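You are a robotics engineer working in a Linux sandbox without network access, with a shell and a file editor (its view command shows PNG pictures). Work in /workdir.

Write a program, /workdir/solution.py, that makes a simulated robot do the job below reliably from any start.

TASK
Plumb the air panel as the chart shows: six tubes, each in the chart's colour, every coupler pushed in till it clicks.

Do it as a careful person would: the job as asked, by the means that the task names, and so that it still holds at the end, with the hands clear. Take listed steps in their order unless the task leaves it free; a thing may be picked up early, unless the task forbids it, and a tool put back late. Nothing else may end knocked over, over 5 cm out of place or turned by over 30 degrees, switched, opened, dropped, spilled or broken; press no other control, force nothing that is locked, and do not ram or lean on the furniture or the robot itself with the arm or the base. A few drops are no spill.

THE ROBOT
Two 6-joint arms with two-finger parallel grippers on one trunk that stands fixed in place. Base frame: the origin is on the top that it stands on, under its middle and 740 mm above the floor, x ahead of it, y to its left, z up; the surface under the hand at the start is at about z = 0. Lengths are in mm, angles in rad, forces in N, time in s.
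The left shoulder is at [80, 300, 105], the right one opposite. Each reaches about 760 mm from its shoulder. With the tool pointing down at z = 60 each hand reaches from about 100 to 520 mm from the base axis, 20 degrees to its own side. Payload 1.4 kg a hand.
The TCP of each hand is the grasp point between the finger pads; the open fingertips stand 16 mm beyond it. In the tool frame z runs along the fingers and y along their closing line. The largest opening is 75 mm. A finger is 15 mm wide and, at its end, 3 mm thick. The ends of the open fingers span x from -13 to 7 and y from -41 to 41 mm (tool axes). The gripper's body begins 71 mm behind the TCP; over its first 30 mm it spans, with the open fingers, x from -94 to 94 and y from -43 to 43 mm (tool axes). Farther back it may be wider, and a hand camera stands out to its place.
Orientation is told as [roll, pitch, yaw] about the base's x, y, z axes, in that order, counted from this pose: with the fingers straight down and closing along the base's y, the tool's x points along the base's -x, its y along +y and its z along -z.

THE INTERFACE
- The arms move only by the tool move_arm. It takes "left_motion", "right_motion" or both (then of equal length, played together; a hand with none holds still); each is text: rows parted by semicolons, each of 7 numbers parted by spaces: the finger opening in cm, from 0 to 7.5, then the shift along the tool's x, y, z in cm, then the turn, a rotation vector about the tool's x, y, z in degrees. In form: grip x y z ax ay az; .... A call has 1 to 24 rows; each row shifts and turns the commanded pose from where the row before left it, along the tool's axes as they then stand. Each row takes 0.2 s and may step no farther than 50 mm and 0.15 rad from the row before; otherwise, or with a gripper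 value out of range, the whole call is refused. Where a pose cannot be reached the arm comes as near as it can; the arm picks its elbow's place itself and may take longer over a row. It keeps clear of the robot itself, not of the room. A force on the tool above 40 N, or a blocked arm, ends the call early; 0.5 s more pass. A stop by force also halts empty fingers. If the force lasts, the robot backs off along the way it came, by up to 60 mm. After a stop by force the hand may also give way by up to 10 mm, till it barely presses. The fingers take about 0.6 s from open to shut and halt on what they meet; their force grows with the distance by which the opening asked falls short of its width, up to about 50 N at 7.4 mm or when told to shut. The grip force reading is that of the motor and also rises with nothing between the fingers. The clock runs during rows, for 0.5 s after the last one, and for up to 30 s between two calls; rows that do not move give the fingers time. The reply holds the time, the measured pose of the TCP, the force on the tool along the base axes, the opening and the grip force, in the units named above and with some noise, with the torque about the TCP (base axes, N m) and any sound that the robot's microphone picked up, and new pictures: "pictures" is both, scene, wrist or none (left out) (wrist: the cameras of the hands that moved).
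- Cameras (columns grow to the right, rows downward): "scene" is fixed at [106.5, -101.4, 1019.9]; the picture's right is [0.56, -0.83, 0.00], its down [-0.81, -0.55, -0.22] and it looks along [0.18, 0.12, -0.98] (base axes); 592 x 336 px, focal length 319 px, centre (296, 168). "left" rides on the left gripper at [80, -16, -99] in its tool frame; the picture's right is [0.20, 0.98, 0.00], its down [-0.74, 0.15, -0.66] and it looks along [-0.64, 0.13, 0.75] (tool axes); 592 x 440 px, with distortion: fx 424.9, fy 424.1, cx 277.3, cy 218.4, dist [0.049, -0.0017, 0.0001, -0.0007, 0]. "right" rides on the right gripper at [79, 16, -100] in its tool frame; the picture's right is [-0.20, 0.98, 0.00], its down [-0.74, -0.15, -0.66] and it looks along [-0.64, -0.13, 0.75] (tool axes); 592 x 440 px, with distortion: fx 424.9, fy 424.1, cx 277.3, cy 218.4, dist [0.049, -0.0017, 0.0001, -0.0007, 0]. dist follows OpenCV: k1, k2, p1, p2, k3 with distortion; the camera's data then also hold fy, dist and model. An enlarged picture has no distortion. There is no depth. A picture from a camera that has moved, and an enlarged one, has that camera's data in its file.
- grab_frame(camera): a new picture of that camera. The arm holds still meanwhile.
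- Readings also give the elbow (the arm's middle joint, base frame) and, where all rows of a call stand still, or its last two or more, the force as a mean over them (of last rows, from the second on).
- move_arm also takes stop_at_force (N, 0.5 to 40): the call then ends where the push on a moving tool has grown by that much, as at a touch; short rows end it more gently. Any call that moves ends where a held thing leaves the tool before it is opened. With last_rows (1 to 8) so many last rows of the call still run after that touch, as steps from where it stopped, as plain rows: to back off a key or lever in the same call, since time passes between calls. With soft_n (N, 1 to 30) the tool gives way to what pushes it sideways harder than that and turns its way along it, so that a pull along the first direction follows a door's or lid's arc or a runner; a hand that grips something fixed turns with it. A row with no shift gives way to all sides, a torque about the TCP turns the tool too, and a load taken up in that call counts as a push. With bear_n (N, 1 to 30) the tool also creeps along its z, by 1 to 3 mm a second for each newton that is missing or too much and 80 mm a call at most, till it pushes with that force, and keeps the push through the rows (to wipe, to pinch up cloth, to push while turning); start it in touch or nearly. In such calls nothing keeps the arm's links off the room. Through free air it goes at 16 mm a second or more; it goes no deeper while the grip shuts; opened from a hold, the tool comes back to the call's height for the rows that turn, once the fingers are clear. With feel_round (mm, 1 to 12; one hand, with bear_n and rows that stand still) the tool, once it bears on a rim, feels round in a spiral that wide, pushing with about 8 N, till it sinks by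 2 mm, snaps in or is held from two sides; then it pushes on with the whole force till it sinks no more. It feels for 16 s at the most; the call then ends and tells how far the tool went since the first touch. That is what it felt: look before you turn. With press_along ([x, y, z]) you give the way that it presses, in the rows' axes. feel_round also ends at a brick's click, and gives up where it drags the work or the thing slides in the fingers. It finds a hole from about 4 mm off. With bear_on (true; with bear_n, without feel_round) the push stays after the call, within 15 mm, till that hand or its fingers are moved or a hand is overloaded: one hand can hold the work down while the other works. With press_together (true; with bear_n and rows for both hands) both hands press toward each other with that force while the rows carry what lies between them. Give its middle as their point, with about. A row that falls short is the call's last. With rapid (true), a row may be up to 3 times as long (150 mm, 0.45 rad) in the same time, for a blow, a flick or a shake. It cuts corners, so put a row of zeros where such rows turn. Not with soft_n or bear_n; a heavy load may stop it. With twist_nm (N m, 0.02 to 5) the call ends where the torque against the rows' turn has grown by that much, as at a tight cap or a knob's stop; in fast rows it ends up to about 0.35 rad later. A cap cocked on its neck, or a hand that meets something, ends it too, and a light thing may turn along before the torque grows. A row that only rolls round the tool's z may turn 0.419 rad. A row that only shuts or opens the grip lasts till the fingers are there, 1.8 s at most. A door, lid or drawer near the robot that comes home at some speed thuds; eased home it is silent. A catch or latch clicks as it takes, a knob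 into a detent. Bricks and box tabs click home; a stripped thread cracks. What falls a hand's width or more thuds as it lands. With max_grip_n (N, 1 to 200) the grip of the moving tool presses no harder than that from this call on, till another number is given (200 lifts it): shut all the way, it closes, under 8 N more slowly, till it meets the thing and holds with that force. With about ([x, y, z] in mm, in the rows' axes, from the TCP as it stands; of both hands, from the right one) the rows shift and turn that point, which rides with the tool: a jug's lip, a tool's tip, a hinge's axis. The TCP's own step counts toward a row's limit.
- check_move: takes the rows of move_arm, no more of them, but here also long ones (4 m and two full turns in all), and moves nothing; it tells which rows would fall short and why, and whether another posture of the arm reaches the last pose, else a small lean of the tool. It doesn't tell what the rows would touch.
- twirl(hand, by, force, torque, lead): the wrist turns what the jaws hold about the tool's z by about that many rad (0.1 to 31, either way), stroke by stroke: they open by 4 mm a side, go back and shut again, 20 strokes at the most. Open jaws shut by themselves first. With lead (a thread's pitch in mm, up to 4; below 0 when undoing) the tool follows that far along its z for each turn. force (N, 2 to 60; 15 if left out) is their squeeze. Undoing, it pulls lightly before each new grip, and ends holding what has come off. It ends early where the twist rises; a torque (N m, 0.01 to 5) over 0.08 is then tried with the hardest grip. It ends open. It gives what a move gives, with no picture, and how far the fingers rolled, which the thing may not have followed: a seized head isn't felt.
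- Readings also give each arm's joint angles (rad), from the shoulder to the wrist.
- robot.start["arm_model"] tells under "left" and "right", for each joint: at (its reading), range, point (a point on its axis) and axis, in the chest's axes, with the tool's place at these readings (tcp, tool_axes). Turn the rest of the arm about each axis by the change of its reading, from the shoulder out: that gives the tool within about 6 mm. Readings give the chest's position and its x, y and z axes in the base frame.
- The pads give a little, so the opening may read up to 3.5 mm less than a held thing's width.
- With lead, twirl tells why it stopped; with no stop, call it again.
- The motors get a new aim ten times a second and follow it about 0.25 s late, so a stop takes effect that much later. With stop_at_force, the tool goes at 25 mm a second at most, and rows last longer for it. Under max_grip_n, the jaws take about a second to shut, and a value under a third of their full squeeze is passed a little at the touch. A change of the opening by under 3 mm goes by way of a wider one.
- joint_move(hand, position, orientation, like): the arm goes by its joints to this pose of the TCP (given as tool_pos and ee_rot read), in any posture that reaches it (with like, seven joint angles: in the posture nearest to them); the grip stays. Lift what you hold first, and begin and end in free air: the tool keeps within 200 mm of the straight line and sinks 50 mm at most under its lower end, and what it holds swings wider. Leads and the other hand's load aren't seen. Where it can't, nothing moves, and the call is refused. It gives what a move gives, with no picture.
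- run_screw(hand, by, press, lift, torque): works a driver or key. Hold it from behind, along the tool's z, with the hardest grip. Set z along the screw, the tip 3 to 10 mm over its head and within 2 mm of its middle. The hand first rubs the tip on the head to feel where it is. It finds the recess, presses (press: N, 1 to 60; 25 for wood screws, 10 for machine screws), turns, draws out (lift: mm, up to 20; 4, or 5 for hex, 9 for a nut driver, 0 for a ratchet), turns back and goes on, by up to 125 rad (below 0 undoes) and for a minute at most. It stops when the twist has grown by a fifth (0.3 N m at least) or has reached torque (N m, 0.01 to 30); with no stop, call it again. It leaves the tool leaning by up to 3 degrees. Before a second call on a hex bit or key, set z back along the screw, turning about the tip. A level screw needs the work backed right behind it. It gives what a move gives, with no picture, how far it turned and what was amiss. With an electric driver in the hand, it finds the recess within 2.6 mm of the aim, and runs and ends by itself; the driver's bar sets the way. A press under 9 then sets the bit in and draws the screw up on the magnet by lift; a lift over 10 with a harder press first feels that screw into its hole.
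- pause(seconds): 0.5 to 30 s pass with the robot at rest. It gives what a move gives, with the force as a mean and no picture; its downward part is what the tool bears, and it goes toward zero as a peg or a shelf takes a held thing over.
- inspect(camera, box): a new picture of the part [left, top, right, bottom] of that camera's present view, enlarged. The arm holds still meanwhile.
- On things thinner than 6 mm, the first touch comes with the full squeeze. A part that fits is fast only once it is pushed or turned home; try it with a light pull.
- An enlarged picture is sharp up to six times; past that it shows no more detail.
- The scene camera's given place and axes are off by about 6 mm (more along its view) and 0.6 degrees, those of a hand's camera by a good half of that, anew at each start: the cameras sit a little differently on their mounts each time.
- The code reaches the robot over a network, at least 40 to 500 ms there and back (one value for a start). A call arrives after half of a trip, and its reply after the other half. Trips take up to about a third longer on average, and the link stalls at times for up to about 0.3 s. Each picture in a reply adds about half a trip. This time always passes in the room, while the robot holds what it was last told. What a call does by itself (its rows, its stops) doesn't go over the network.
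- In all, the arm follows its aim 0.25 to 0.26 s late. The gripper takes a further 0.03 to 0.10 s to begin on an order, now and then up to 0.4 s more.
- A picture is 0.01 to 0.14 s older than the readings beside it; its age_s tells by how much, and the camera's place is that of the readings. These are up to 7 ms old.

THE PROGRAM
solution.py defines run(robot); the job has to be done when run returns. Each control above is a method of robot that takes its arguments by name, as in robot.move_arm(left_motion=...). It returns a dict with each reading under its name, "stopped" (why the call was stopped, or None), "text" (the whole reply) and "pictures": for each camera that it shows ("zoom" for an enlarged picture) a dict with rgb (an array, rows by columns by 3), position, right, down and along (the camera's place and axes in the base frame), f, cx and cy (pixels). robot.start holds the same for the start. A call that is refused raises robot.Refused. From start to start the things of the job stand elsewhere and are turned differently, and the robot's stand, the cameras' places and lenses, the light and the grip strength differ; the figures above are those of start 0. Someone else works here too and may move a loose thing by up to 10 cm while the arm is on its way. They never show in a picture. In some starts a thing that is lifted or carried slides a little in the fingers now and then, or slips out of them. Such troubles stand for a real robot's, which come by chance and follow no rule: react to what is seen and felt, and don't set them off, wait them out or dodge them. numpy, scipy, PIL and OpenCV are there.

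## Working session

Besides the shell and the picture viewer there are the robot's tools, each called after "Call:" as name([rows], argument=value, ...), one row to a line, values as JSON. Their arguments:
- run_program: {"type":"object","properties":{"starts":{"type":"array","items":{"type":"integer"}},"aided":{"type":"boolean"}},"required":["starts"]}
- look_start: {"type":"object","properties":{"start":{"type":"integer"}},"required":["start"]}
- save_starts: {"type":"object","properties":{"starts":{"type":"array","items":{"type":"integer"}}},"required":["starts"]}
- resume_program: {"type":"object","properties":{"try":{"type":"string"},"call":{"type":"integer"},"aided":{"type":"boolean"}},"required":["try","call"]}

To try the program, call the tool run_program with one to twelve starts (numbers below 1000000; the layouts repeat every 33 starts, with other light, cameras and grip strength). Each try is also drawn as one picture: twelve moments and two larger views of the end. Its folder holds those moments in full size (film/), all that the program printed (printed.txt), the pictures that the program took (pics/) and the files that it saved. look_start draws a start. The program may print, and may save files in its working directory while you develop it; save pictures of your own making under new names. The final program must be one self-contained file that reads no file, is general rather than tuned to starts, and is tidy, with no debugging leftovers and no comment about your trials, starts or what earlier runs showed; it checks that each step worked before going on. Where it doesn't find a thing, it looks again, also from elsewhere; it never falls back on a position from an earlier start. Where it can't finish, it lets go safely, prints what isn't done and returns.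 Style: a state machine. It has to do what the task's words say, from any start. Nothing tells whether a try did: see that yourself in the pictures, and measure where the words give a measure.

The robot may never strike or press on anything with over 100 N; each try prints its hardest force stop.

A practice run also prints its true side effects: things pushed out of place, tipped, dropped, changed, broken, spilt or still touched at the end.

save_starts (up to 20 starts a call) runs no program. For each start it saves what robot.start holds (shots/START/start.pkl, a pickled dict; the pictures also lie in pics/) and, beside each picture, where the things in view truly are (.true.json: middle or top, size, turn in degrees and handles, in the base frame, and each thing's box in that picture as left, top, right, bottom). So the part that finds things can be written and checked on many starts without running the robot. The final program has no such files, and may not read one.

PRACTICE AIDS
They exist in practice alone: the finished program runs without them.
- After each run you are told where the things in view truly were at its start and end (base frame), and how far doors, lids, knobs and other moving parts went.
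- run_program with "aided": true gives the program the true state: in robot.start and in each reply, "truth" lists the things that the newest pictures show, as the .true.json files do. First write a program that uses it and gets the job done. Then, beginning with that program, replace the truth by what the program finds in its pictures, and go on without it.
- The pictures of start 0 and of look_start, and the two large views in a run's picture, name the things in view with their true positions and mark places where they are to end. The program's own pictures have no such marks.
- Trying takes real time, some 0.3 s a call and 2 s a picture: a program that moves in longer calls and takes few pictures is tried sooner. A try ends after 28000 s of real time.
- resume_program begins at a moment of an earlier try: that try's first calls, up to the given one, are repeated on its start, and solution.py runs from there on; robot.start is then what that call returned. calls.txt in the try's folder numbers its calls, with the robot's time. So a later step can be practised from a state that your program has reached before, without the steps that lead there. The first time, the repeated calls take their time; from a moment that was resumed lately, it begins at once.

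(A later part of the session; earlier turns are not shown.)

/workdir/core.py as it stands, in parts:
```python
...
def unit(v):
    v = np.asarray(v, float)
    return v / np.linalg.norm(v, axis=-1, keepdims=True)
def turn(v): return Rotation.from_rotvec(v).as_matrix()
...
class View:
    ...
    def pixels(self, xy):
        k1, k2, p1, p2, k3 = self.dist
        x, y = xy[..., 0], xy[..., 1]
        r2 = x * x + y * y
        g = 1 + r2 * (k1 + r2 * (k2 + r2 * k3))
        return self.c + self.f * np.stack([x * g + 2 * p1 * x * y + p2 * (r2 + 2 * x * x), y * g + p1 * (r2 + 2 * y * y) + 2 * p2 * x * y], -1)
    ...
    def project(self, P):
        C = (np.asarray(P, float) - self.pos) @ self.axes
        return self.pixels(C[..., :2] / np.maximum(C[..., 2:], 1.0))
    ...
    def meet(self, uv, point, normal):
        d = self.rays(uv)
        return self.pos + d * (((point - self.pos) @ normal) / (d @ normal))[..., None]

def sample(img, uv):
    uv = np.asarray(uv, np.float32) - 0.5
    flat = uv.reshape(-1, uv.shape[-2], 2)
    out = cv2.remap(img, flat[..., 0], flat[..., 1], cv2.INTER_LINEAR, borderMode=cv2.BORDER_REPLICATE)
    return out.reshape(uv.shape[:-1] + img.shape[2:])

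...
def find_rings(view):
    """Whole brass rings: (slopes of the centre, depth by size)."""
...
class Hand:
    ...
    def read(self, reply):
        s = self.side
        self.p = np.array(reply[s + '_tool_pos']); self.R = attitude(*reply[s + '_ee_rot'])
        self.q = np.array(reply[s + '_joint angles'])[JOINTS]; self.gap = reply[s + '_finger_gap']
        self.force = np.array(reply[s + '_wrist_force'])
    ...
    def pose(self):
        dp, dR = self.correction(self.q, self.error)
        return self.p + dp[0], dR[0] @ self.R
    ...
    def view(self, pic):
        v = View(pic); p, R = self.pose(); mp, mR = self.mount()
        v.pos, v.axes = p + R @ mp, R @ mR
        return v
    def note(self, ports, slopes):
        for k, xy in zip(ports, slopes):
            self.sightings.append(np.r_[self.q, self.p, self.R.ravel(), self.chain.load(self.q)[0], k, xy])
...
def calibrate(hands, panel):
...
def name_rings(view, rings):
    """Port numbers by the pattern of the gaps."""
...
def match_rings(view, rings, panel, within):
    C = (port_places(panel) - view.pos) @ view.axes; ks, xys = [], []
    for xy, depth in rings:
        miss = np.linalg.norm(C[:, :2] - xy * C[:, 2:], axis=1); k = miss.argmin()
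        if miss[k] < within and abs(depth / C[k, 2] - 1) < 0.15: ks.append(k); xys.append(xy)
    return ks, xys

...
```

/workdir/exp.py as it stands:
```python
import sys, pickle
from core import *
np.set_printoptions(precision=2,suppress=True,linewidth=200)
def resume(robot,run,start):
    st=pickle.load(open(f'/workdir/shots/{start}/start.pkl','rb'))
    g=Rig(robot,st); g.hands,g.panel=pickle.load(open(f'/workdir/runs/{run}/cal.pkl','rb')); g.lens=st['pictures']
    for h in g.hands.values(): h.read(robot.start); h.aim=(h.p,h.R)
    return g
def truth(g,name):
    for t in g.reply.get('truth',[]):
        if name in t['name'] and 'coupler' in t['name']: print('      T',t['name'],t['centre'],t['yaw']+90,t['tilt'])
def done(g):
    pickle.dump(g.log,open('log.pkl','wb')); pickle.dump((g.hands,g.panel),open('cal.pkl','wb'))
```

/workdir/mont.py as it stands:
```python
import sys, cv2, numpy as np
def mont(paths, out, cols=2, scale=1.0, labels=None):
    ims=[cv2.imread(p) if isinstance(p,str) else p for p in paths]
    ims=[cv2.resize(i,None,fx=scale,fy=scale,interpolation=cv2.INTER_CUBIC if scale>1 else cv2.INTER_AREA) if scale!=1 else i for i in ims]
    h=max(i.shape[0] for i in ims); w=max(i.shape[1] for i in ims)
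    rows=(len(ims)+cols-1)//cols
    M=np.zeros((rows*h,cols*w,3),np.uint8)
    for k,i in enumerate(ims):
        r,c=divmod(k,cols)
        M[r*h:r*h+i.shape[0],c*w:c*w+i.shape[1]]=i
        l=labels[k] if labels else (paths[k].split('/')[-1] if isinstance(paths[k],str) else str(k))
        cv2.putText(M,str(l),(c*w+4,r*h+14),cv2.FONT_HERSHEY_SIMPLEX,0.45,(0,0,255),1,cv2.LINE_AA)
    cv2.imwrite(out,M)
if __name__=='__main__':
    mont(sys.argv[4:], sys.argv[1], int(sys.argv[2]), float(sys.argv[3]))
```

View /workdir/v/a.png

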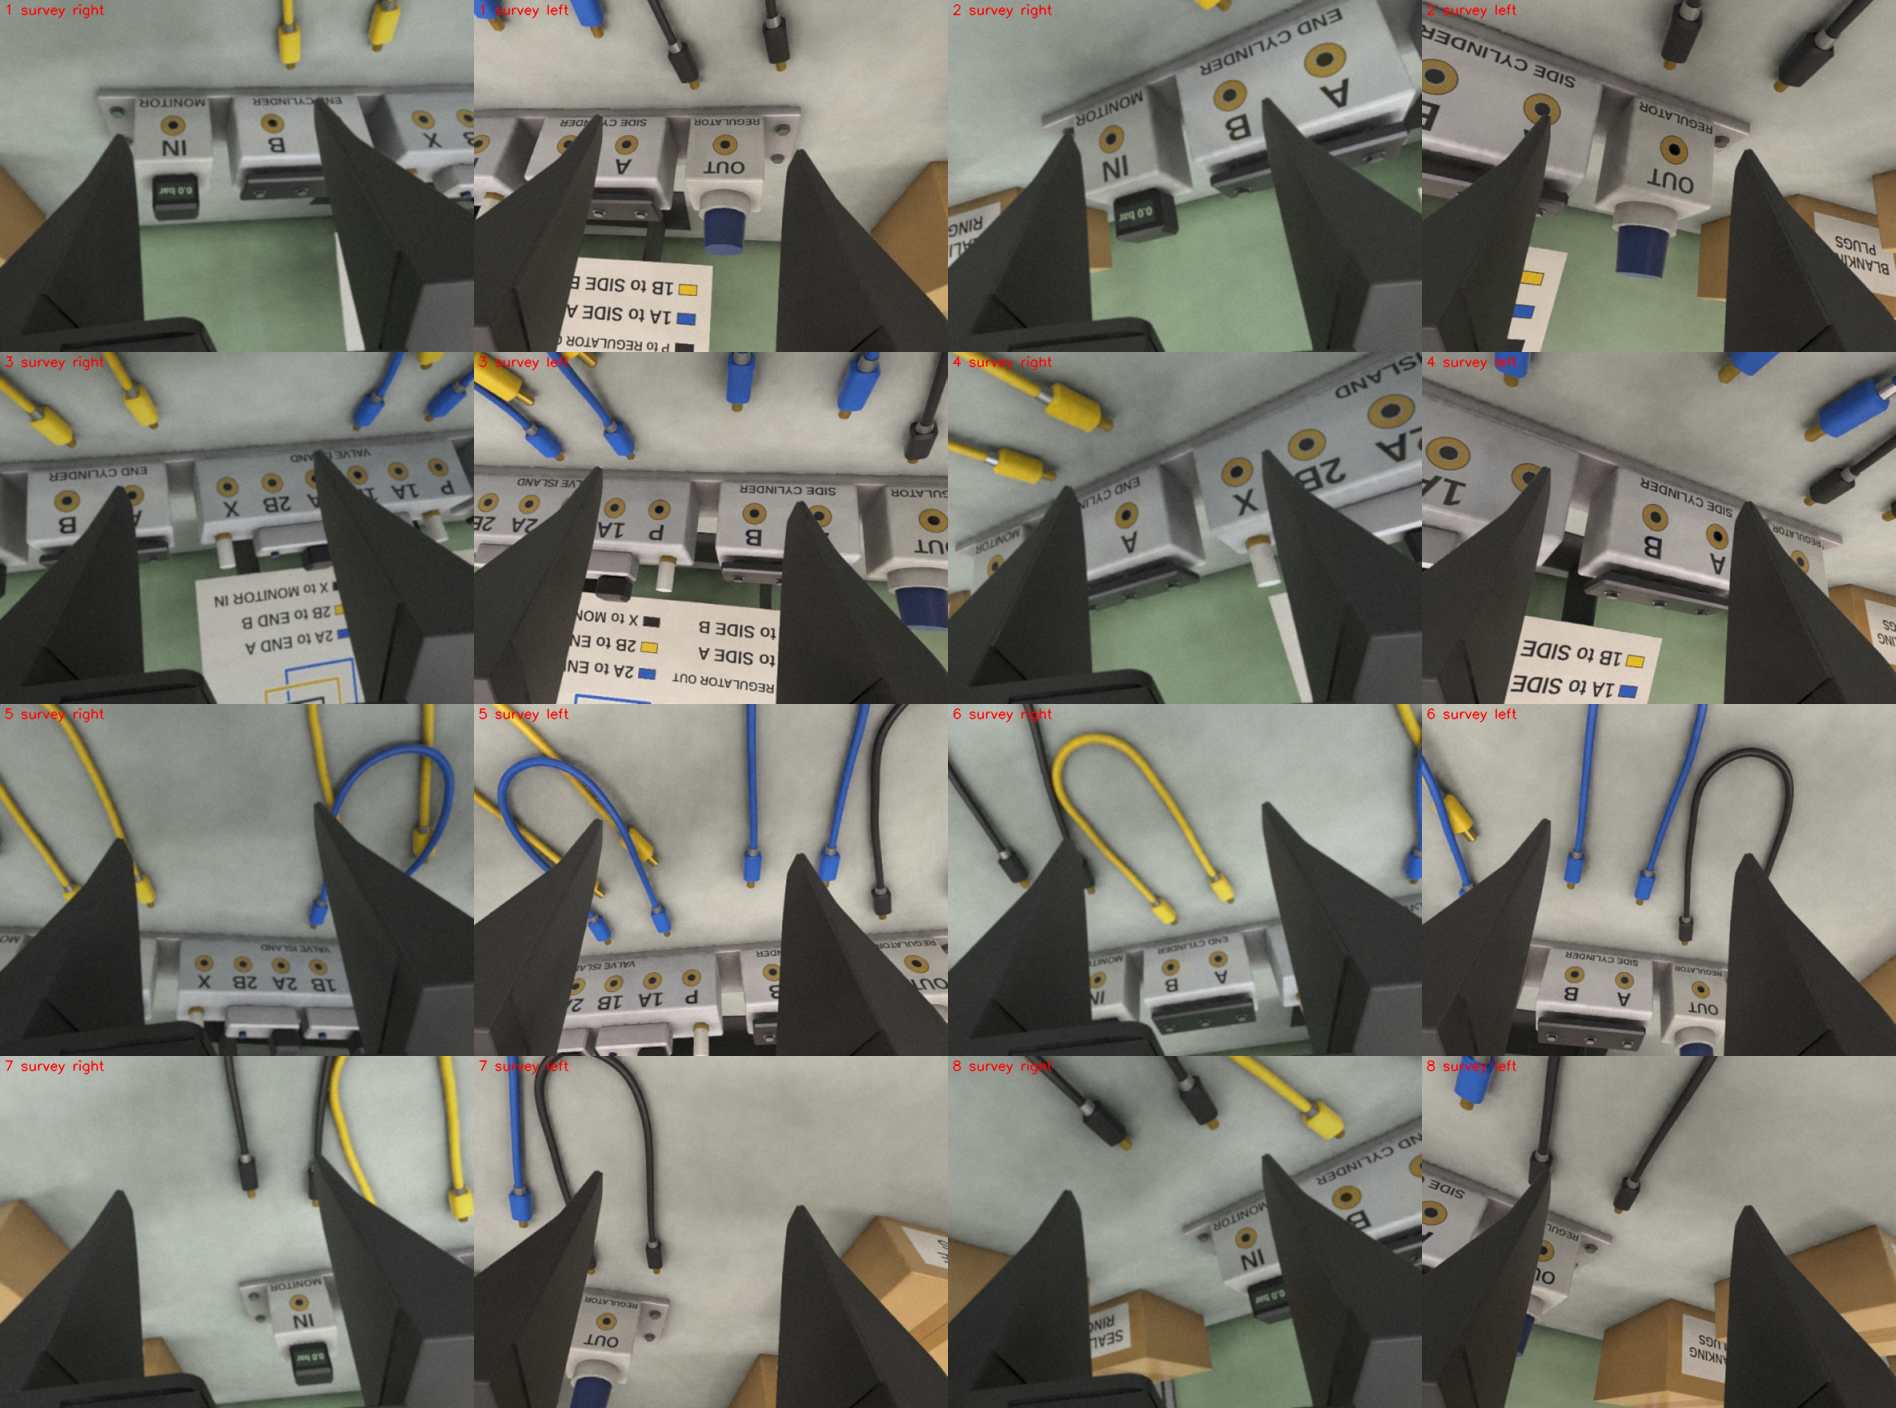

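```bash
cd /workdir && cat > see.py <<'E'
from core import *
BLUE, YELLOW, BLACK = 0, 1, 2
COLOURS = ('blue', 'yellow', 'black')

def prism(s0, r0, s1, r1, flat=0.414):
    ring = np.array([(a * p, b * q) for a in (1, -1) for b in (1, -1) for p, q in ((1, flat), (flat, 1))])
    return np.vstack([np.c_[np.full(8, s), r * ring] for s, r in ((s0, r0), (s1, r1))])

NIPPLE, BODY, COLLAR, STUB = range(4)
PARTS = np.array([prism(10, 3.5, 21.5, 3.3), prism(-16, 7, 10, 7, 0.55), prism(-22, 3.9, -16, 5), prism(-32, 3, -22, 3)])
MIDDLES = PARTS[:, :, 0].mean(1)

def paints(rgb, hidden):
    """How blue, how yellow or brass, and how black each pixel is, with the light's cast taken out."""
    f = rgb.astype(np.float32)
    bright = f.mean(2)
    plain = ~hidden & (bright > np.percentile(bright[~hidden], 40)) & (np.ptp(f, axis=2) < 0.3 * bright)
    f = cv2.GaussianBlur(f / np.median(f[plain], axis=0).astype(np.float32), (0, 0), 0.6)
    bright = f.max(2)
    table = cv2.blur(cv2.morphologyEx(cv2.medianBlur(bright, 5), cv2.MORPH_CLOSE, np.ones((81, 81))), (31, 31)).clip(0.6, 1.1)
    tint = (f[..., 2] - f[..., 0]) / (f[..., 2] + f[..., 0] + 0.15)
    blue, warm = np.clip(0.5 + (tint - 0.22) / 0.2, 0, 1), np.clip(0.5 - (tint + 0.22) / 0.2, 0, 1)
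    black = np.clip(0.5 + (0.52 - bright / table) / 0.25, 0, 1) * (1 - blue) * (1 - warm)
    return np.dstack([blue, warm, black]).astype(np.float32)

def lying(x, y, heading, z=7.0):
    return np.array([x, y, z]), turn([0, 0, heading])

class Patch:
    """The pixels round a coupler's presumed place, and how well a pose explains them."""
    def __init__(self, view, colour, pose, margin, pitch):
        self.view, self.colour = view, colour
        self.depth = (pose[0] - view.pos) @ view.axes[:, 2]
        outline = self.outlines(pose).reshape(-1, 2)
        x, y = (np.arange(a - margin, b + margin, pitch) for a, b in zip(outline.min(0), outline.max(0)))
        self.xy = np.stack(np.meshgrid(x, y), -1).reshape(-1, 2).astype(np.float32)
        self.xy = self.xy[self.distance(outline) < margin]
        uv = view.pixels(self.xy / self.depth)
        self.seen = (uv > 1).all(1) & (uv < np.array(view.rgb.shape[1::-1]) - 1).all(1) & (sample(view.hidden.astype(np.float32), uv) < 0.5)
        self.paint = sample(view.paint, uv)
        self.soft = 1.5 * pitch
    def outlines(self, pose):
        C = (PARTS @ pose[1].T + pose[0] - self.view.pos) @ self.view.axes
        return (C[..., :2] / np.maximum(C[..., 2:], 20) * self.depth).astype(np.float32)
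    def distance(self, points):
        hull = cv2.convexHull(points)[:, 0]
        out = unit((np.roll(hull, -1, 0) - hull)[:, ::-1] * [1, -1]).astype(np.float32)
        return (out @ self.xy.T - (out * hull).sum(1)[:, None]).max(0)
    def cover(self, pose):
        """The share of each pixel that each part takes up."""
        outlines, left, shares = self.outlines(pose), 1.0, [None] * 4
        for i in np.argsort(np.abs(MIDDLES - (self.view.pos - pose[0]) @ pose[1][:, 0])):
            shares[i] = left * np.clip(0.5 - self.distance(outlines[i]) / self.soft, 0, 1)
            left = left - shares[i]
        return shares
    def misfit(self, pose):
        nipple, body, collar, stub = self.cover(pose)
        own, warm = self.paint[:, self.colour], self.paint[:, YELLOW]
        if self.colour == YELLOW:
            return (body + stub + nipple - own) * self.seen
        return (np.array([body + stub + collar * own * (self.colour == BLACK) - own, nipple - warm]) * self.seen).ravel()
    def grades(self, pose):
        nipple, body, collar, stub = shares = self.cover(pose)
        own = self.paint[:, self.colour]
        gap = np.min([self.distance(o) for o in self.outlines(pose)], 0)
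        mean = lambda value, where: float(((value * where) @ self.seen + 0.5) / (where @ self.seen + 1))
        return dict(seen=mean(1, body) * float(body @ self.seen / body.sum()), body=mean(own, body), nipple=mean(self.paint[:, YELLOW], nipple), stub=mean(own, stub), collar=mean(own, collar),
                    halo=mean(own, 1.0 * ((gap > 1.2) & (gap < 4))), covered=mean(self.paint.sum(1) - own, body))

def settle(patch, pose_of, x, steps, spread=None, rounds=6):
    """Gauss-Newton on the patch's misfit; returns the parameters and the gain over an empty picture."""
    x0 = x = np.array(x, float); steps = np.array(steps, float)
    pull = np.zeros(len(x)) if spread is None else 2.0 * steps / spread
    residual = lambda x: np.r_[patch.misfit(pose_of(x)), pull * (x - x0) / steps]
    r = residual(x)
    for _ in range(rounds):
        J = np.array([residual(x + d) - residual(x - d) for d in np.diag(steps) / 2])
        dx = np.linalg.solve(J @ J.T + 1e-2 * np.eye(len(x)), -J @ r) * steps
        for gain in (2.0, 1.0, 0.4):
            r1 = residual(x + gain * dx)
            if r1 @ r1 < r @ r: break
        else: break
        x, r = x + gain * dx, r1
    return x, r @ r

def fit_lying(view, colour, place):
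    """The best pose of a coupler that lies near this place: (x, y, heading), grades."""
    flat = lambda x: lying(*x)
    patch = Patch(view, colour, lying(*place, 0), 28, 1.8)
    headings = np.linspace(-np.pi, np.pi, 24, endpoint=False)
    costs = np.array([np.sum(patch.misfit(lying(*place, a)) ** 2) for a in headings])
    dips = [i for i in np.argsort(costs) if costs[i] <= min(costs[i - 1], costs[(i + 1) % 24])][:3]
    x, _ = min((settle(patch, flat, [*place, headings[i]], [1.5, 1.5, 0.12]) for i in dips), key=lambda t: t[1])
    patch = Patch(view, colour, lying(*x), 6, 0.7)
    x, _ = settle(patch, flat, x, [0.6, 0.6, 0.04])
    return x, patch.grades(lying(*x))

def find_couplers(view, colour, face):
    mask = ((view.paint[..., colour] > 0.5) & ~view.hidden).astype(np.uint8)
    mask = cv2.morphologyEx(mask, cv2.MORPH_CLOSE, np.ones((3, 3)))
    width = cv2.distanceTransform(mask, cv2.DIST_L2, 5)
    rows, cols = np.nonzero((width >= cv2.dilate(width, np.ones((5, 5)))) & (width > 4))
    if not len(rows): return []
    P = view.meet(np.c_[cols, rows] + 0.5, np.array([0, 0, 7.0]), np.array([0, 0, 1.0]))
    radius = width[rows, cols] * ((P - view.pos) @ view.axes[:, 2]) / view.f[0]
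    keep = (radius > 5.3) & (radius < 16) & (P[:, 0] < face) & (np.linalg.norm(P - view.pos, axis=1) < 480)
    found, tried = [], []
    for p in P[keep][np.argsort(-radius[keep]), :2]:
        if any(np.linalg.norm(p - q) < 11 for q in tried): continue
        x, grades = fit_lying(view, colour, p); tried += [p, x[:2]]
        found.append((x, grades))
    return found

def finger_mask(pictures):
    bright = np.max([cv2.GaussianBlur(p['rgb'].mean(2), (0, 0), 0.7) / np.percentile(p['rgb'].mean(2)[:100], 70) for p in pictures], 0)
    return bright
E
cat > t1.py <<'E'
from exp import *
from see import *
from mont import mont
import time,json,glob
def load(run):
    L=pickle.load(open(f'runs/{run}/log.pkl','rb')); st=L[0][1]; hands={s:Hand(st,s) for s in ('left','right')}; panel=None; wait=[]
    for tag,r in L:
        for s,h in hands.items():
            h.read(r); v=h.view(r['pictures'][s]); rings=find_rings(v); named=name_rings(v,rings)
            if named:
                h.note(named[0],[xy for xy,_ in rings]); panel=named[1] if panel is None else panel
            else: wait.append((h,r,rings))
    panel=calibrate(hands.values(),panel)
    for h,r,rings in wait:
        h.read(r); h.note(*match_rings(h.view(r['pictures'][h.side]),rings,panel,15))
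    panel=calibrate(hands.values(),panel)
    print(run,panel,[(len(h.sightings),round(np.std(h.misfit(h.error,panel)),2)) for h in hands.values()])
    return L,hands,panel
if __name__=='__main__':
  rows=[]
  for run in sys.argv[1:]:
    L,hands,panel=load(run); ims=[]
    T={tuple(t['centre']):t for _,r in L for t in r['truth'] if 'coupler' in t['name']}
    for s,h in hands.items():
        hid=cv2.dilate(cv2.morphologyEx((finger_mask([r['pictures'][s] for _,r in L])<0.55).astype(np.uint8),cv2.MORPH_CLOSE,np.ones((9,9))),np.ones((7,7)))>0
        for i,(tag,r) in enumerate(L):
            h.read(r); v=h.view(r['pictures'][s]); v.hidden=hid; t0=time.time(); v.paint=paints(v.rgb,hid); im=v.rgb[...,::-1].copy()
            for c in range(3):
                for x,g in find_couplers(v,c,panel[0]-5):
                    t=min((t for t in T.values() if COLOURS[c] in t['name']),key=lambda t:np.hypot(*(t['centre'][:2]-x[:2])))
                    e=np.r_[x[:2]-t['centre'][:2],(np.degrees(x[2])-t['yaw']-90+180)%360-180]
                    rows.append((run,s,i,c,x,e,g))
                    for part in PARTS:
                        p,R=lying(*x); u=cv2.convexHull((v.project(part@R.T+p)*16-8).astype(np.int32)); cv2.polylines(im,[u],True,(0,0,255),1,cv2.LINE_AA,4)
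            if i in (5,6,7): ims+=[im,(v.paint[...,[0,1,2]]*255*~hid[...,None]).astype(np.uint8)]
    mont(ims,'v/a.png',4,.8)
  pickle.dump(rows,open('v/rows.pkl','wb'))
E
time python3 t1.py 013_start4; python3 -c "
import pickle,numpy as np
np.set_printoptions(precision=1,suppress=True)
for r in pickle.load(open('v/rows.pkl','rb')): print(r[1][0],r[2],r[3],r[4][:2],r[5],' '.join('%s %.2f'%(k[:3],v) for k,v in r[6].items()))"
```

```text
013_start4 [449.89  -0.9    0.02] [(22, np.float64(0.4)), (27, np.float64(0.45))]
l 0 2 [376.5 342.2] [-2.5  7.2  1.6] see 0.83 bod 0.90 nip 0.79 stu 0.50 col 0.50 hal 0.01 cov 0.00
l 0 2 [393.4 280. ] [-1.6  7.   1.1] see 0.93 bod 0.93 nip 0.80 stu 0.50 col 0.50 hal 0.01 cov 0.00
l 0 2 [393.4 279.9] [-1.6  6.9  1.1] see 0.92 bod 0.93 nip 0.82 stu 0.50 col 0.50 hal 0.01 cov 0.00
l 1 0 [341.1 160.6] [3.1 3.6 1. ] see 0.29 bod 0.96 nip 0.69 stu 0.50 col 0.50 hal 0.00 cov 0.01
l 1 0 [347.  225.1] [2.  5.1 2.2] see 0.50 bod 0.96 nip 0.63 stu 0.50 col 0.50 hal 0.00 cov 0.00
l 1 2 [393.5 280.4] [-1.5  7.4  1.4] see 1.00 bod 0.94 nip 0.65 stu 0.93 col 0.42 hal 0.12 cov 0.00
l 1 2 [377.  342.3] [-2.   7.3  1.2] see 1.00 bod 0.93 nip 0.69 stu 0.95 col 0.38 hal 0.01 cov 0.00
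l 2 2 [375.5 340.7] [-3.5  5.7  0.8] see 1.00 bod 0.96 nip 0.68 stu 0.95 col 0.49 hal 0.17 cov 0.00
l 2 2 [393.2 279.1] [-1.8  6.1  1.7] see 0.99 bod 0.90 nip 0.69 stu 0.96 col 0.29 hal 0.01 cov 0.00
l 3 0 [405.   10.2] [6.  7.2 3.4] see 1.00 bod 0.92 nip 0.47 stu 0.88 col 0.15 hal 0.04 cov 0.03
l 3 0 [347.6 228.5] [2.6 8.5 1.8] see 1.00 bod 0.91 nip 0.56 stu 0.94 col 0.18 hal 0.00 cov 0.02
l 3 0 [398.8  74.3] [4.8 7.3 2.1] see 1.00 bod 0.91 nip 0.34 stu 0.89 col 0.18 hal 0.05 cov 0.02
l 3 0 [340.9 164. ] [2.9 7.  1.5] see 0.97 bod 0.95 nip 0.59 stu 0.50 col 0.11 hal 0.00 cov 0.00
l 3 1 [341.2  14.9] [7.2 3.9 2.2] see 0.90 bod 0.99 nip 0.86 stu 0.50 col 0.78 hal 0.00 cov 0.00
l 3 2 [393.8 281.3] [-1.2  8.3  1.2] see 1.00 bod 0.87 nip 0.47 stu 0.92 col 0.59 hal 0.07 cov 0.00
l 3 2 [334.6 270.3] [-60.4  -2.7 172.6] see 0.36 bod 0.75 nip 0.50 stu 0.85 col 0.67 hal 0.20 cov 0.00
l 4 0 [339.2 164.7] [1.2 7.7 1.2] see 0.22 bod 0.96 nip 0.76 stu 0.50 col 0.50 hal 0.00 cov 0.01
l 4 0 [345.2 228.9] [0.2 8.9 0.6] see 1.00 bod 0.97 nip 0.77 stu 0.66 col 0.06 hal 0.00 cov 0.01
l 4 0 [397.4  74.5] [3.4 7.5 2.3] see 0.35 bod 0.94 nip 0.63 stu 0.50 col 0.50 hal 0.00 cov 0.00
l 4 2 [392.  280.5] [-3.   7.5 -0.3] see 1.00 bod 0.96 nip 0.63 stu 0.95 col 0.58 hal 0.13 cov 0.00
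l 5 0 [404.3  10.2] [5.3 7.2 1.6] see 0.96 bod 0.93 nip 0.32 stu 0.85 col 0.17 hal 0.00 cov 0.02
l 5 0 [347.5 228. ] [2.5 8.  0.7] see 0.92 bod 0.90 nip 0.29 stu 0.89 col 0.13 hal 0.07 cov 0.01
l 5 0 [398.1  74.2] [4.1 7.2 1.4] see 1.00 bod 0.88 nip 0.27 stu 0.89 col 0.19 hal 0.05 cov 0.01
l 5 0 [340.9 164. ] [2.9 7.  1.8] see 1.00 bod 0.90 nip 0.47 stu 0.92 col 0.15 hal 0.05 cov 0.00
l 5 1 [311.9  75.2] [  7.9   8.2 165.9] see 1.00 bod 0.61 nip 0.84 stu 0.01 col 0.01 hal 0.00 cov 0.17
l 5 2 [394.  280.9] [-1.   7.9  1.1] see 1.00 bod 0.89 nip 0.51 stu 0.92 col 0.58 hal 0.06 cov 0.00
l 6 0 [346.8 227.9] [1.8 7.9 1.6] see 1.00 bod 0.88 nip 0.42 stu 0.90 col 0.17 hal 0.05 cov 0.01
l 6 0 [340.6 163.9] [2.6 6.9 1.7] see 1.00 bod 0.91 nip 0.48 stu 0.93 col 0.18 hal 0.05 cov 0.01
l 6 1 [311.6  74.4] [  7.6   7.4 167.1] see 1.00 bod 0.68 nip 0.89 stu 0.00 col 0.02 hal 0.00 cov 0.12
l 6 2 [393.4 281.1] [-1.6  8.1  1.3] see 1.00 bod 0.89 nip 0.48 stu 0.92 col 0.61 hal 0.05 cov 0.00
l 7 0 [347.9 224.1] [2.9 4.1 1.8] see 1.00 bod 0.91 nip 0.46 stu 0.90 col 0.13 hal 0.06 cov 0.02
l 7 1 [339.9 599.4] [ 35.9 532.4  50. ] see 1.00 bod 0.60 nip 0.68 stu 0.75 col 0.61 hal 0.62 cov 0.00
l 7 2 [376.8 341.2] [-2.2  6.2  0.6] see 1.00 bod 0.91 nip 0.57 stu 0.96 col 0.56 hal 0.09 cov 0.00
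l 8 0 [346.8 225.6] [1.8 5.6 2.2] see 0.93 bod 0.94 nip 0.61 stu 0.50 col 0.10 hal 0.00 cov 0.01
l 8 2 [376.5 342.3] [-2.5  7.3  1.4] see 1.00 bod 0.91 nip 0.57 stu 0.95 col 0.59 hal 0.08 cov 0.00
r 0 1 [ 404.6 -225.7] [7.6 7.3 1.5] see 0.33 bod 0.98 nip 0.85 stu 0.50 col 0.50 hal 0.00 cov 0.00
r 1 1 [ 385.8 -163.5] [6.8 8.5 1.3] see 0.99 bod 0.94 nip 0.75 stu 0.50 col 0.13 hal 0.00 cov 0.01
r 1 1 [ 404.6 -225.1] [7.6 7.9 1.9] see 1.00 bod 0.93 nip 0.74 stu 0.97 col 0.33 hal 0.02 cov 0.02
r 3 0 [398.1  75.2] [4.1 8.2 1.5] see 1.00 bod 0.91 nip 0.41 stu 0.84 col 0.15 hal 0.00 cov 0.03
r 3 0 [403.7  11.3] [4.7 8.3 2.3] see 1.00 bod 0.92 nip 0.26 stu 0.90 col 0.18 hal 0.05 cov 0.03
r 3 1 [ 405.  -225.8] [8.  7.2 1.1] see 1.00 bod 0.94 nip 0.73 stu 0.95 col 0.24 hal 0.06 cov 0.02
r 3 1 [ 386.1 -164.7] [7.1 7.3 0.5] see 1.00 bod 0.91 nip 0.72 stu 0.94 col 0.29 hal 0.06 cov 0.02
r 3 1 [338.1  16.6] [4.1 5.6 1. ] see 0.19 bod 0.98 nip 0.79 stu 0.50 col 0.50 hal 0.00 cov 0.00
r 4 1 [ 386.2 -163.3] [7.2 8.7 0.4] see 1.00 bod 0.97 nip 0.83 stu 0.95 col 0.14 hal 0.05 cov 0.01
r 4 1 [ 404.9 -224.6] [7.9 8.4 1.2] see 1.00 bod 0.96 nip 0.81 stu 0.92 col 0.10 hal 0.04 cov 0.01
r 5 0 [403.   12.9] [4.  9.9 2.6] see 0.97 bod 0.90 nip 0.11 stu 0.94 col 0.21 hal 0.02 cov 0.01
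r 5 1 [ 386.3 -163.9] [7.3 8.1 0.8] see 0.80 bod 0.95 nip 0.66 stu 0.89 col 0.26 hal 0.00 cov 0.01
r 5 1 [304.   70.9] [-0.   3.9 -2.1] see 1.00 bod 0.56 nip 0.04 stu 0.95 col 0.40 hal 0.10 cov 0.29
r 6 0 [402.   12.4] [3.  9.4 2.3] see 0.66 bod 0.94 nip 0.18 stu 0.89 col 0.15 hal 0.04 cov 0.03
r 6 1 [ 403.2 -225.6] [6.2 7.4 1.5] see 1.00 bod 0.92 nip 0.69 stu 0.94 col 0.30 hal 0.06 cov 0.01
r 6 1 [ 384.3 -164.3] [5.3 7.7 0.7] see 1.00 bod 0.90 nip 0.69 stu 0.95 col 0.34 hal 0.06 cov 0.01
r 6 1 [270.1 -18.7] [ -63.9  -29.7 -164. ] see 0.27 bod 0.75 nip 0.78 stu 0.50 col 0.50 hal 0.09 cov 0.08
r 6 2 [ 314.3 -337.1] [ -80.7 -610.1  -16.3] see 1.00 bod 0.94 nip 0.69 stu 0.96 col 0.44 hal 0.15 cov 0.00
r 6 2 [ 276.3 -275. ] [-118.7 -548.   147.3] see 0.94 bod 0.58 nip 0.86 stu 0.50 col 0.50 hal 0.14 cov 0.17
r 7 1 [ 385.2 -162.9] [6.2 9.1 1.5] see 0.99 bod 0.92 nip 0.73 stu 0.94 col 0.31 hal 0.09 cov 0.02
r 7 2 [ 315.2 -337.2] [ -79.8 -610.2  -15.2] see 1.00 bod 0.92 nip 0.65 stu 0.94 col 0.32 hal 0.07 cov 0.00
r 8 1 [ 404.1 -225.7] [7.1 7.3 1.2] see 1.00 bod 0.92 nip 0.74 stu 0.95 col 0.34 hal 0.07 cov 0.01
r 8 2 [ 314.9 -337.3] [ -80.1 -610.3  -15.8] see 1.00 bod 0.96 nip 0.73 stu 0.91 col 0.38 hal 0.14 cov 0.00
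r 8 2 [ 337.1 -284.3] [ -57.9 -557.3  -17. ] see 1.00 bod 0.87 nip 0.68 stu 0.92 col 0.27 hal 0.01 cov 0.00
real	0m10.598s
user	0m9.628s
sys	0m0.368s
```

View /workdir/v/a.png

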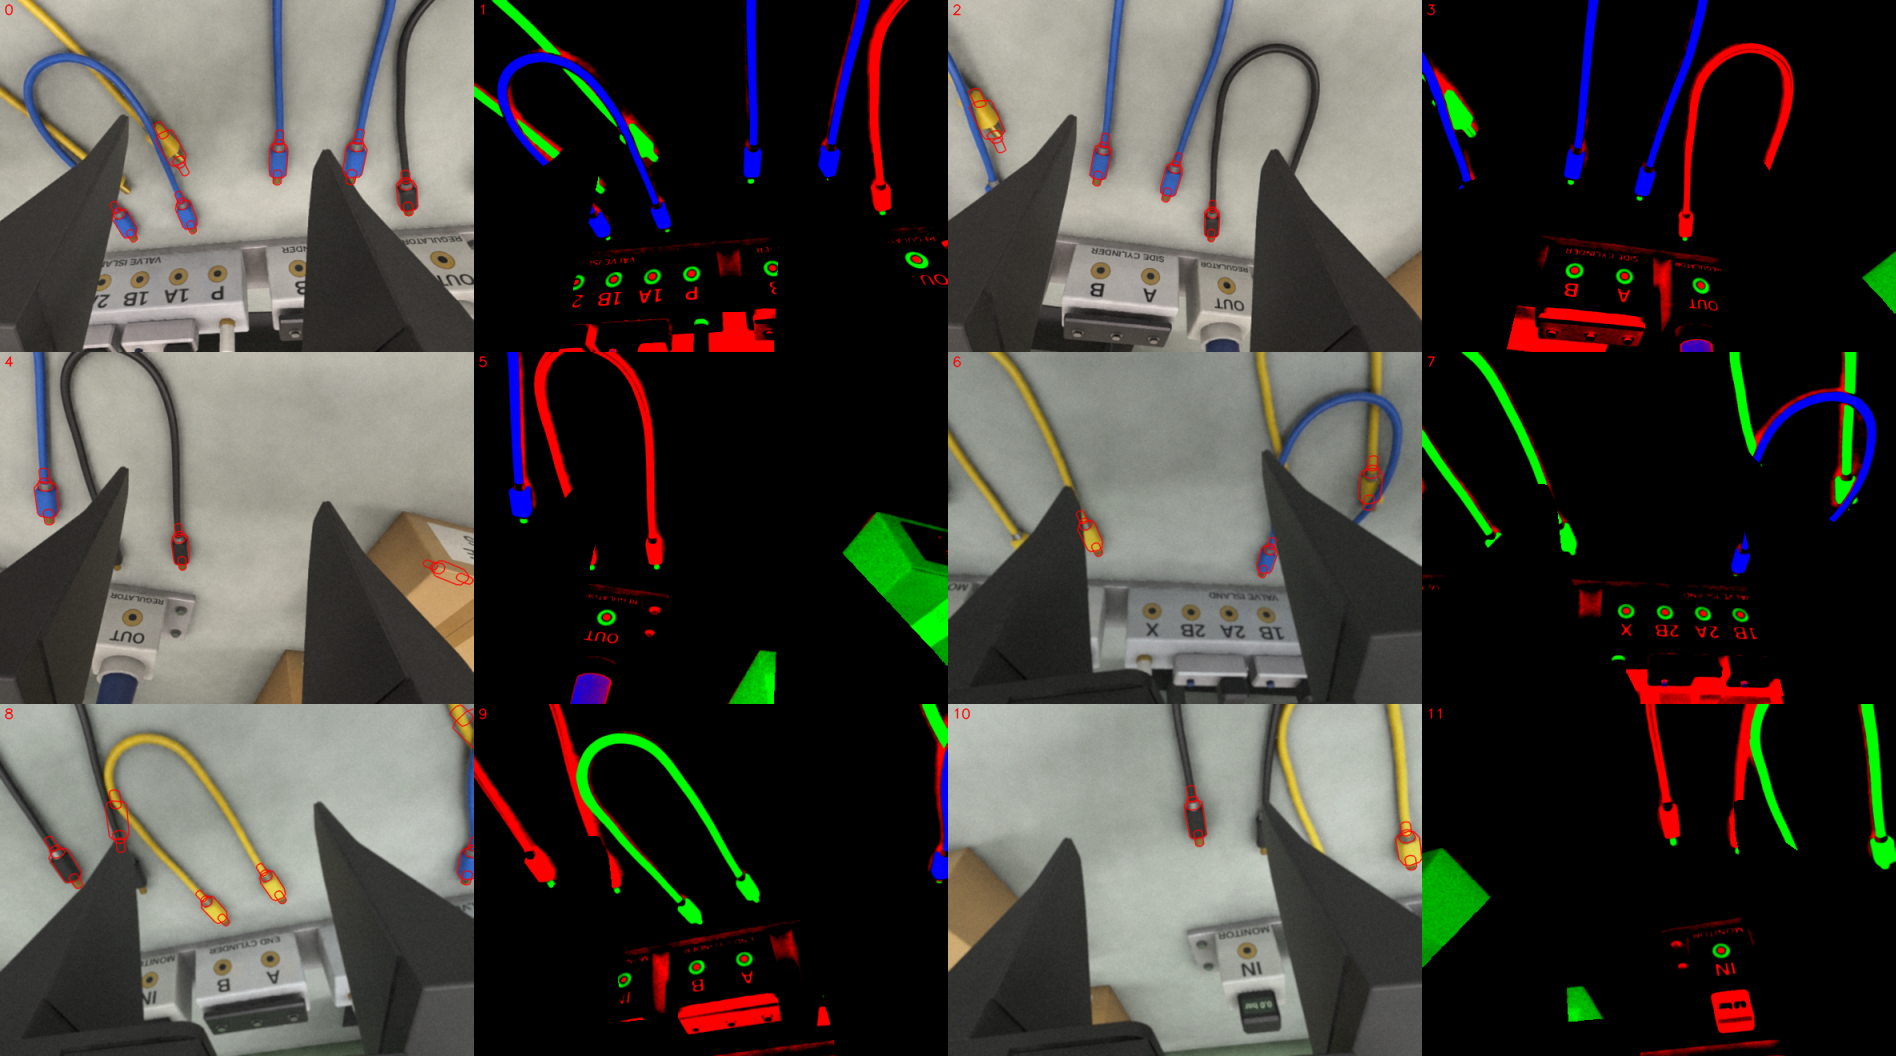

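```bash
cd /workdir && cat > plumb.py <<'E'
"""Plumbs the air panel: six tubes, twelve push-in couplers, seen with the hand cameras only."""
from dataclasses import dataclass

import cv2
import numpy as np
from scipy.optimize import least_squares
from scipy.spatial.transform import Rotation

BLUE, YELLOW, BLACK = range(3)
COLOURS = ('blue', 'yellow', 'black')
SIGN = {'left': 1, 'right': -1}
UP = np.array([0, 0, 1.0])

# The panel's ports from left to right, and their distance from its middle.
PORTS = ('OUT', 'SIDE A', 'SIDE B', 'P', '1A', '1B', '2A', '2B', 'X', 'END A', 'END B', 'IN')
PORT_Y = np.array([310, 230, 180, 100, 60, 20, -20, -60, -100, -180, -230, -310.0])
PORT_Z = 40.0
RING_RADIUS = 9.0


@dataclass(frozen=True)
class Tube:
    colour: int
    ports: tuple
    side: str


# The chart. Inner tubes come first, so that finished loops cover few loose couplers.
CHART = (Tube(YELLOW, (2, 5), 'left'), Tube(BLUE, (6, 9), 'right'), Tube(BLUE, (1, 4), 'left'),
         Tube(YELLOW, (7, 10), 'right'), Tube(BLACK, (0, 3), 'left'), Tube(BLACK, (8, 11), 'right'))


# ---------------------------------------------------------------- geometry

FINGERS_DOWN = np.diag([-1.0, 1.0, -1.0])


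def unit(v):
    return v / np.linalg.norm(v, axis=-1, keepdims=True)


def turn(vector):
    return Rotation.from_rotvec(vector).as_matrix()


def turn_of(R):
    return Rotation.from_matrix(R).as_rotvec()


def attitude(roll, pitch, yaw):
    return Rotation.from_euler('xyz', [roll, pitch, yaw]).as_matrix() @ FINGERS_DOWN


def wrap(angle):
    return (angle + np.pi) % (2 * np.pi) - np.pi


def port_places(panel):
    x, y, yaw = panel
    return np.c_[x - np.sin(yaw) * PORT_Y, y + np.cos(yaw) * PORT_Y, np.full(12, PORT_Z)]


def lying(x, y, heading):
    """The pose of a coupler on the table: its middle, and axes with x toward the nipple."""
    return np.array([x, y, 7.0]), turn(heading * UP)


# ---------------------------------------------------------------- pictures

def sample(image, uv):
    uv = np.asarray(uv, np.float32) - 0.5
    flat = uv.reshape(-1, uv.shape[-2], 2)
    out = cv2.remap(image, flat[..., 0], flat[..., 1], cv2.INTER_LINEAR, borderMode=cv2.BORDER_REPLICATE)
    return out.reshape(uv.shape[:-1] + image.shape[2:])


def paints(rgb):
    """How blue, how yellow or brass, and how black each pixel is, with the light's cast taken out."""
    f = rgb.astype(np.float32)
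    bright = f.mean(2)
    plain = (bright > np.percentile(bright, 55)) & (np.ptp(f, axis=2) < 0.3 * bright)
    f = cv2.GaussianBlur(f / np.median(f[plain], axis=0).astype(np.float32), (0, 0), 0.6)
    bright = f.max(2)
    ground = cv2.morphologyEx(cv2.medianBlur(bright, 5), cv2.MORPH_CLOSE, np.ones((81, 81)))
    ground = cv2.blur(ground, (31, 31)).clip(0.6, 1.1)
    tint = (f[..., 2] - f[..., 0]) / (f[..., 2] + f[..., 0] + 0.15)
    blue = np.clip(0.5 + (tint - 0.22) / 0.2, 0, 1)
    warm = np.clip(0.5 - (tint + 0.22) / 0.2, 0, 1)
    black = np.clip(0.5 + (0.5 - bright / ground) / 0.22, 0, 1) * (1 - blue) * (1 - warm)
    return np.dstack([blue, warm, black]).astype(np.float32)


class View:
    """A picture with its camera; hidden marks the pixels that the fingers take up."""

    def __init__(self, picture, pos, axes, hidden=None):
        self.rgb, self.pos, self.axes = picture['rgb'], pos, axes
        self.f = np.array([picture['f'], picture.get('fy', picture['f'])], float)
        self.c = np.array([picture['cx'], picture['cy']], float)
        self.dist = np.asarray(picture.get('dist', np.zeros(5)), float)
        self.hidden = np.zeros(self.rgb.shape[:2], np.float32) if hidden is None else hidden
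        self.paint = paints(self.rgb)

    def pixels(self, slopes):
        k1, k2, p1, p2, k3 = self.dist
        x, y = slopes[..., 0], slopes[..., 1]
        r2 = x * x + y * y
        gain = 1 + r2 * (k1 + r2 * (k2 + r2 * k3))
        return self.c + self.f * np.stack([x * gain + 2 * p1 * x * y + p2 * (r2 + 2 * x * x),
                                           y * gain + 2 * p2 * x * y + p1 * (r2 + 2 * y * y)], -1)

    def slopes(self, uv):
        xy = (uv - self.c) / self.f
        for _ in range(5):
            xy = xy + (uv - self.pixels(xy)) / self.f
        return xy

    def project(self, points):
        C = (points - self.pos) @ self.axes
        return self.pixels(C[..., :2] / np.maximum(C[..., 2:], 20))

    def rays(self, uv):
        xy = self.slopes(uv)
        return np.concatenate([xy, np.ones_like(xy[..., :1])], -1) @ self.axes.T

    def meet(self, uv, point, normal):
        rays = self.rays(uv)
        return self.pos + rays * (((point - self.pos) @ normal) / (rays @ normal))[..., None]

    def shows(self, uv):
        inside = ((uv > 1) & (uv < np.array(self.rgb.shape[1::-1]) - 1)).all(-1)
        return inside & (sample(self.hidden, uv) < 0.5)


def find_rings(view):
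    """The whole brass rings round free ports: (slopes of the middle, depth by size)."""
    f = cv2.GaussianBlur(view.rgb.astype(np.float32), (0, 0), 0.65)
    chroma = f[..., 0] - f[..., 2]
    warmth = chroma / (f.mean(2) + 10)
    warmth -= np.median(warmth[f.max(2) > np.percentile(f.max(2), 45)])
    rings, middles = [], []
    for level in (0.42, 0.3, 0.58):
        contours, tree = cv2.findContours((warmth > level).astype(np.uint8), cv2.RETR_CCOMP, cv2.CHAIN_APPROX_NONE)
        for contour, (_, _, child, parent) in zip(contours, tree[0] if contours else []):
            if parent >= 0 or child < 0 or len(contour) < 25:
                continue
            middle, size, angle = cv2.fitEllipse(contour)
            middle, radii = np.array(middle) + 0.5, np.array(size) / 2
            axes = turn(np.radians(angle) * UP)[:2, :2].T
            if radii[1] > 2.2 * radii[0] or any(np.linalg.norm(middle - m) < 6 for m in middles):
                continue
            if np.std(np.linalg.norm((contour[:, 0] + 0.5 - middle) @ axes.T / radii, axis=1)) * radii[1] > 0.6:
                continue
            angles = np.linspace(0, 2 * np.pi, 48, endpoint=False)
            spokes = (np.c_[np.cos(angles), np.sin(angles)] * (radii + 0.5)) @ axes
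            across = np.linspace(-1, 1, 29) * min(3.5, radii[0] / 3.5)
            profile = sample(chroma, middle + spokes[:, None] + unit(spokes)[:, None] * across[:, None])
            high, low = profile[:, :3].mean(1, keepdims=True), profile[:, -3:].mean(1, keepdims=True)
            if np.min(high - low) < max(0.3 * np.median(high - low), 1):
                continue
            share = np.clip((profile - low) / (high - low), 0, 1).mean(1)
            edge = middle + spokes + unit(spokes) * (across[-1] * (2 * share - 1))[:, None]
            anchor = view.pos + 200 * view.rays(middle)
            on_face = view.meet(edge, anchor, np.array([1.0, 0, 0])) - anchor
            (y, z), (narrow, wide), _ = cv2.fitEllipse(on_face[:, 1:].astype(np.float32))
            if wide < 1.35 * narrow:
                middles.append(middle)
                rings.append((view.slopes(view.project(anchor + [0, y, z])), 400 * RING_RADIUS / np.sqrt(narrow * wide)))
    return rings


def name_rings(view, rings):
    """Tells the rings' ports by the pattern of their gaps: (ports, rough panel pose), or None."""
    if len(rings) < 4:
        return None
    P = view.pos + np.array([np.r_[xy, 1] * depth for xy, depth in rings]) @ view.axes.T
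    along = np.linalg.svd(P - P.mean(0))[2][0]
    spots = (P - P.mean(0)) @ along * np.sign(along[1])
    options = []
    for scale in (0.95, 0.975, 1, 1.025, 1.05):
        for shift in np.arange(-150, 151, 2.0):
            y = P[:, 1].mean() - shift + spots * scale
            ports = np.abs(y[:, None] - PORT_Y).argmin(1)
            options.append((np.sqrt(np.mean((y - PORT_Y[ports]) ** 2)), list(ports)))
    cost, ports = min(options)
    rival = min(c for c, other in options if other != ports)
    if cost > 4 or rival < 2 * cost + 2 or len(set(ports)) < len(ports):
        return None
    return ports, np.r_[P[:, 0].mean(), (P[:, 1] - PORT_Y[ports]).mean(), 0]


def match_rings(view, rings, panel, within):
    """The rings that lie near a port of the known panel: (port, slopes)."""
    C = (port_places(panel) - view.pos) @ view.axes
    matches = []
    for xy, depth in rings:
        miss = np.linalg.norm(C[:, :2] - xy * C[:, 2:], axis=1)
        port = miss.argmin()
        if miss[port] < within and abs(depth / C[port, 2] - 1) < 0.15:
            matches.append((port, xy))
    return matches


def find_fingers(pictures):
    """The shut fingers are what is dark in every picture: their mask and the pixel of their tip."""
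    greys = [cv2.GaussianBlur(p['rgb'].mean(2), (0, 0), 0.6) for p in pictures]
    bright = np.percentile([g / np.percentile(g[:130], 70) for g in greys], 80, axis=0)
    dark = cv2.morphologyEx((bright < 0.55).astype(np.uint8), cv2.MORPH_OPEN, np.ones((3, 3)))
    _, labels, stats, _ = cv2.connectedComponentsWithStats(dark)
    rows, cols = np.nonzero(labels == 1 + stats[1:, cv2.CC_STAT_AREA].argmax())
    mask = np.zeros(dark.shape, np.float32)
    for row in np.unique(rows):
        mask[row, cols[rows == row].min():cols[rows == row].max() + 1] = 1
    tip = np.array([cols[rows < rows.min() + 6].mean() + 0.5, rows.min()])
    return cv2.dilate(mask, np.ones((7, 7))), tip


# ---------------------------------------------------------------- couplers

def prism(start, start_radius, end, end_radius, flat=0.414):
    ring = np.array([(a * p, b * q) for a in (1, -1) for b in (1, -1) for p, q in ((1, flat), (flat, 1))])
    return np.vstack([np.c_[np.full(8, x), radius * ring] for x, radius in ((start, start_radius), (end, end_radius))])


# A coupler along its own x: brass nipple, body, steel collar and the first bit of tube.
PARTS = np.array([prism(10, 3.5, 21.2, 3.2), prism(-16, 7, 10, 7, 0.55), prism(-22, 3.9, -16, 5), prism(-32, 3, -22, 3)])
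NIPPLE_TIP = np.array([22.0, 0, 0])
NIPPLE_LENGTH = 12.0


class Patch:
    """The pixels round a coupler's presumed place, and how well a pose of the coupler explains them."""

    def __init__(self, view, colour, pose, margin, grain):
        self.view, self.colour, self.blur = view, colour, 1.5 * grain
        self.depth = max((pose[0] - view.pos) @ view.axes[:, 2], 20)
        outline = self.outlines(pose).reshape(-1, 2)
        grid = [np.arange(a - margin, b + margin, grain) for a, b in zip(outline.min(0), outline.max(0))]
        self.xy = np.stack(np.meshgrid(*grid), -1).reshape(-1, 2).astype(np.float32)
        self.xy = self.xy[self.distance(outline) < margin]
        uv = view.pixels(self.xy / self.depth)
        self.seen = view.shows(uv).astype(np.float32)
        paint = sample(view.paint, uv)
        self.own, self.warm = paint[:, colour], paint[:, YELLOW]
        self.other = paint.sum(1) - self.own

    def outlines(self, pose):
        C = (PARTS @ pose[1].T + pose[0] - self.view.pos) @ self.view.axes
        return (C[..., :2] / np.maximum(C[..., 2:], 20) * self.depth).astype(np.float32)

    def distance(self, points):
        hull = cv2.convexHull(points)[:, 0]
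        outward = unit((np.roll(hull, -1, 0) - hull)[:, ::-1] * np.float32([1, -1]))
        return (outward @ self.xy.T - (outward * hull).sum(1)[:, None]).max(0)

    def cover(self, pose):
        """The share of each pixel that each part takes up, nearer parts hiding farther ones."""
        outlines, free, shares = self.outlines(pose), 1.0, [None] * len(PARTS)
        for i in np.argsort(np.abs(PARTS[:, :, 0].mean(1) - (self.view.pos - pose[0]) @ pose[1][:, 0])):
            shares[i] = free * np.clip(0.5 - self.distance(outlines[i]) / self.blur, 0, 1)
            free = free - shares[i]
        return shares

    def misfit(self, pose):
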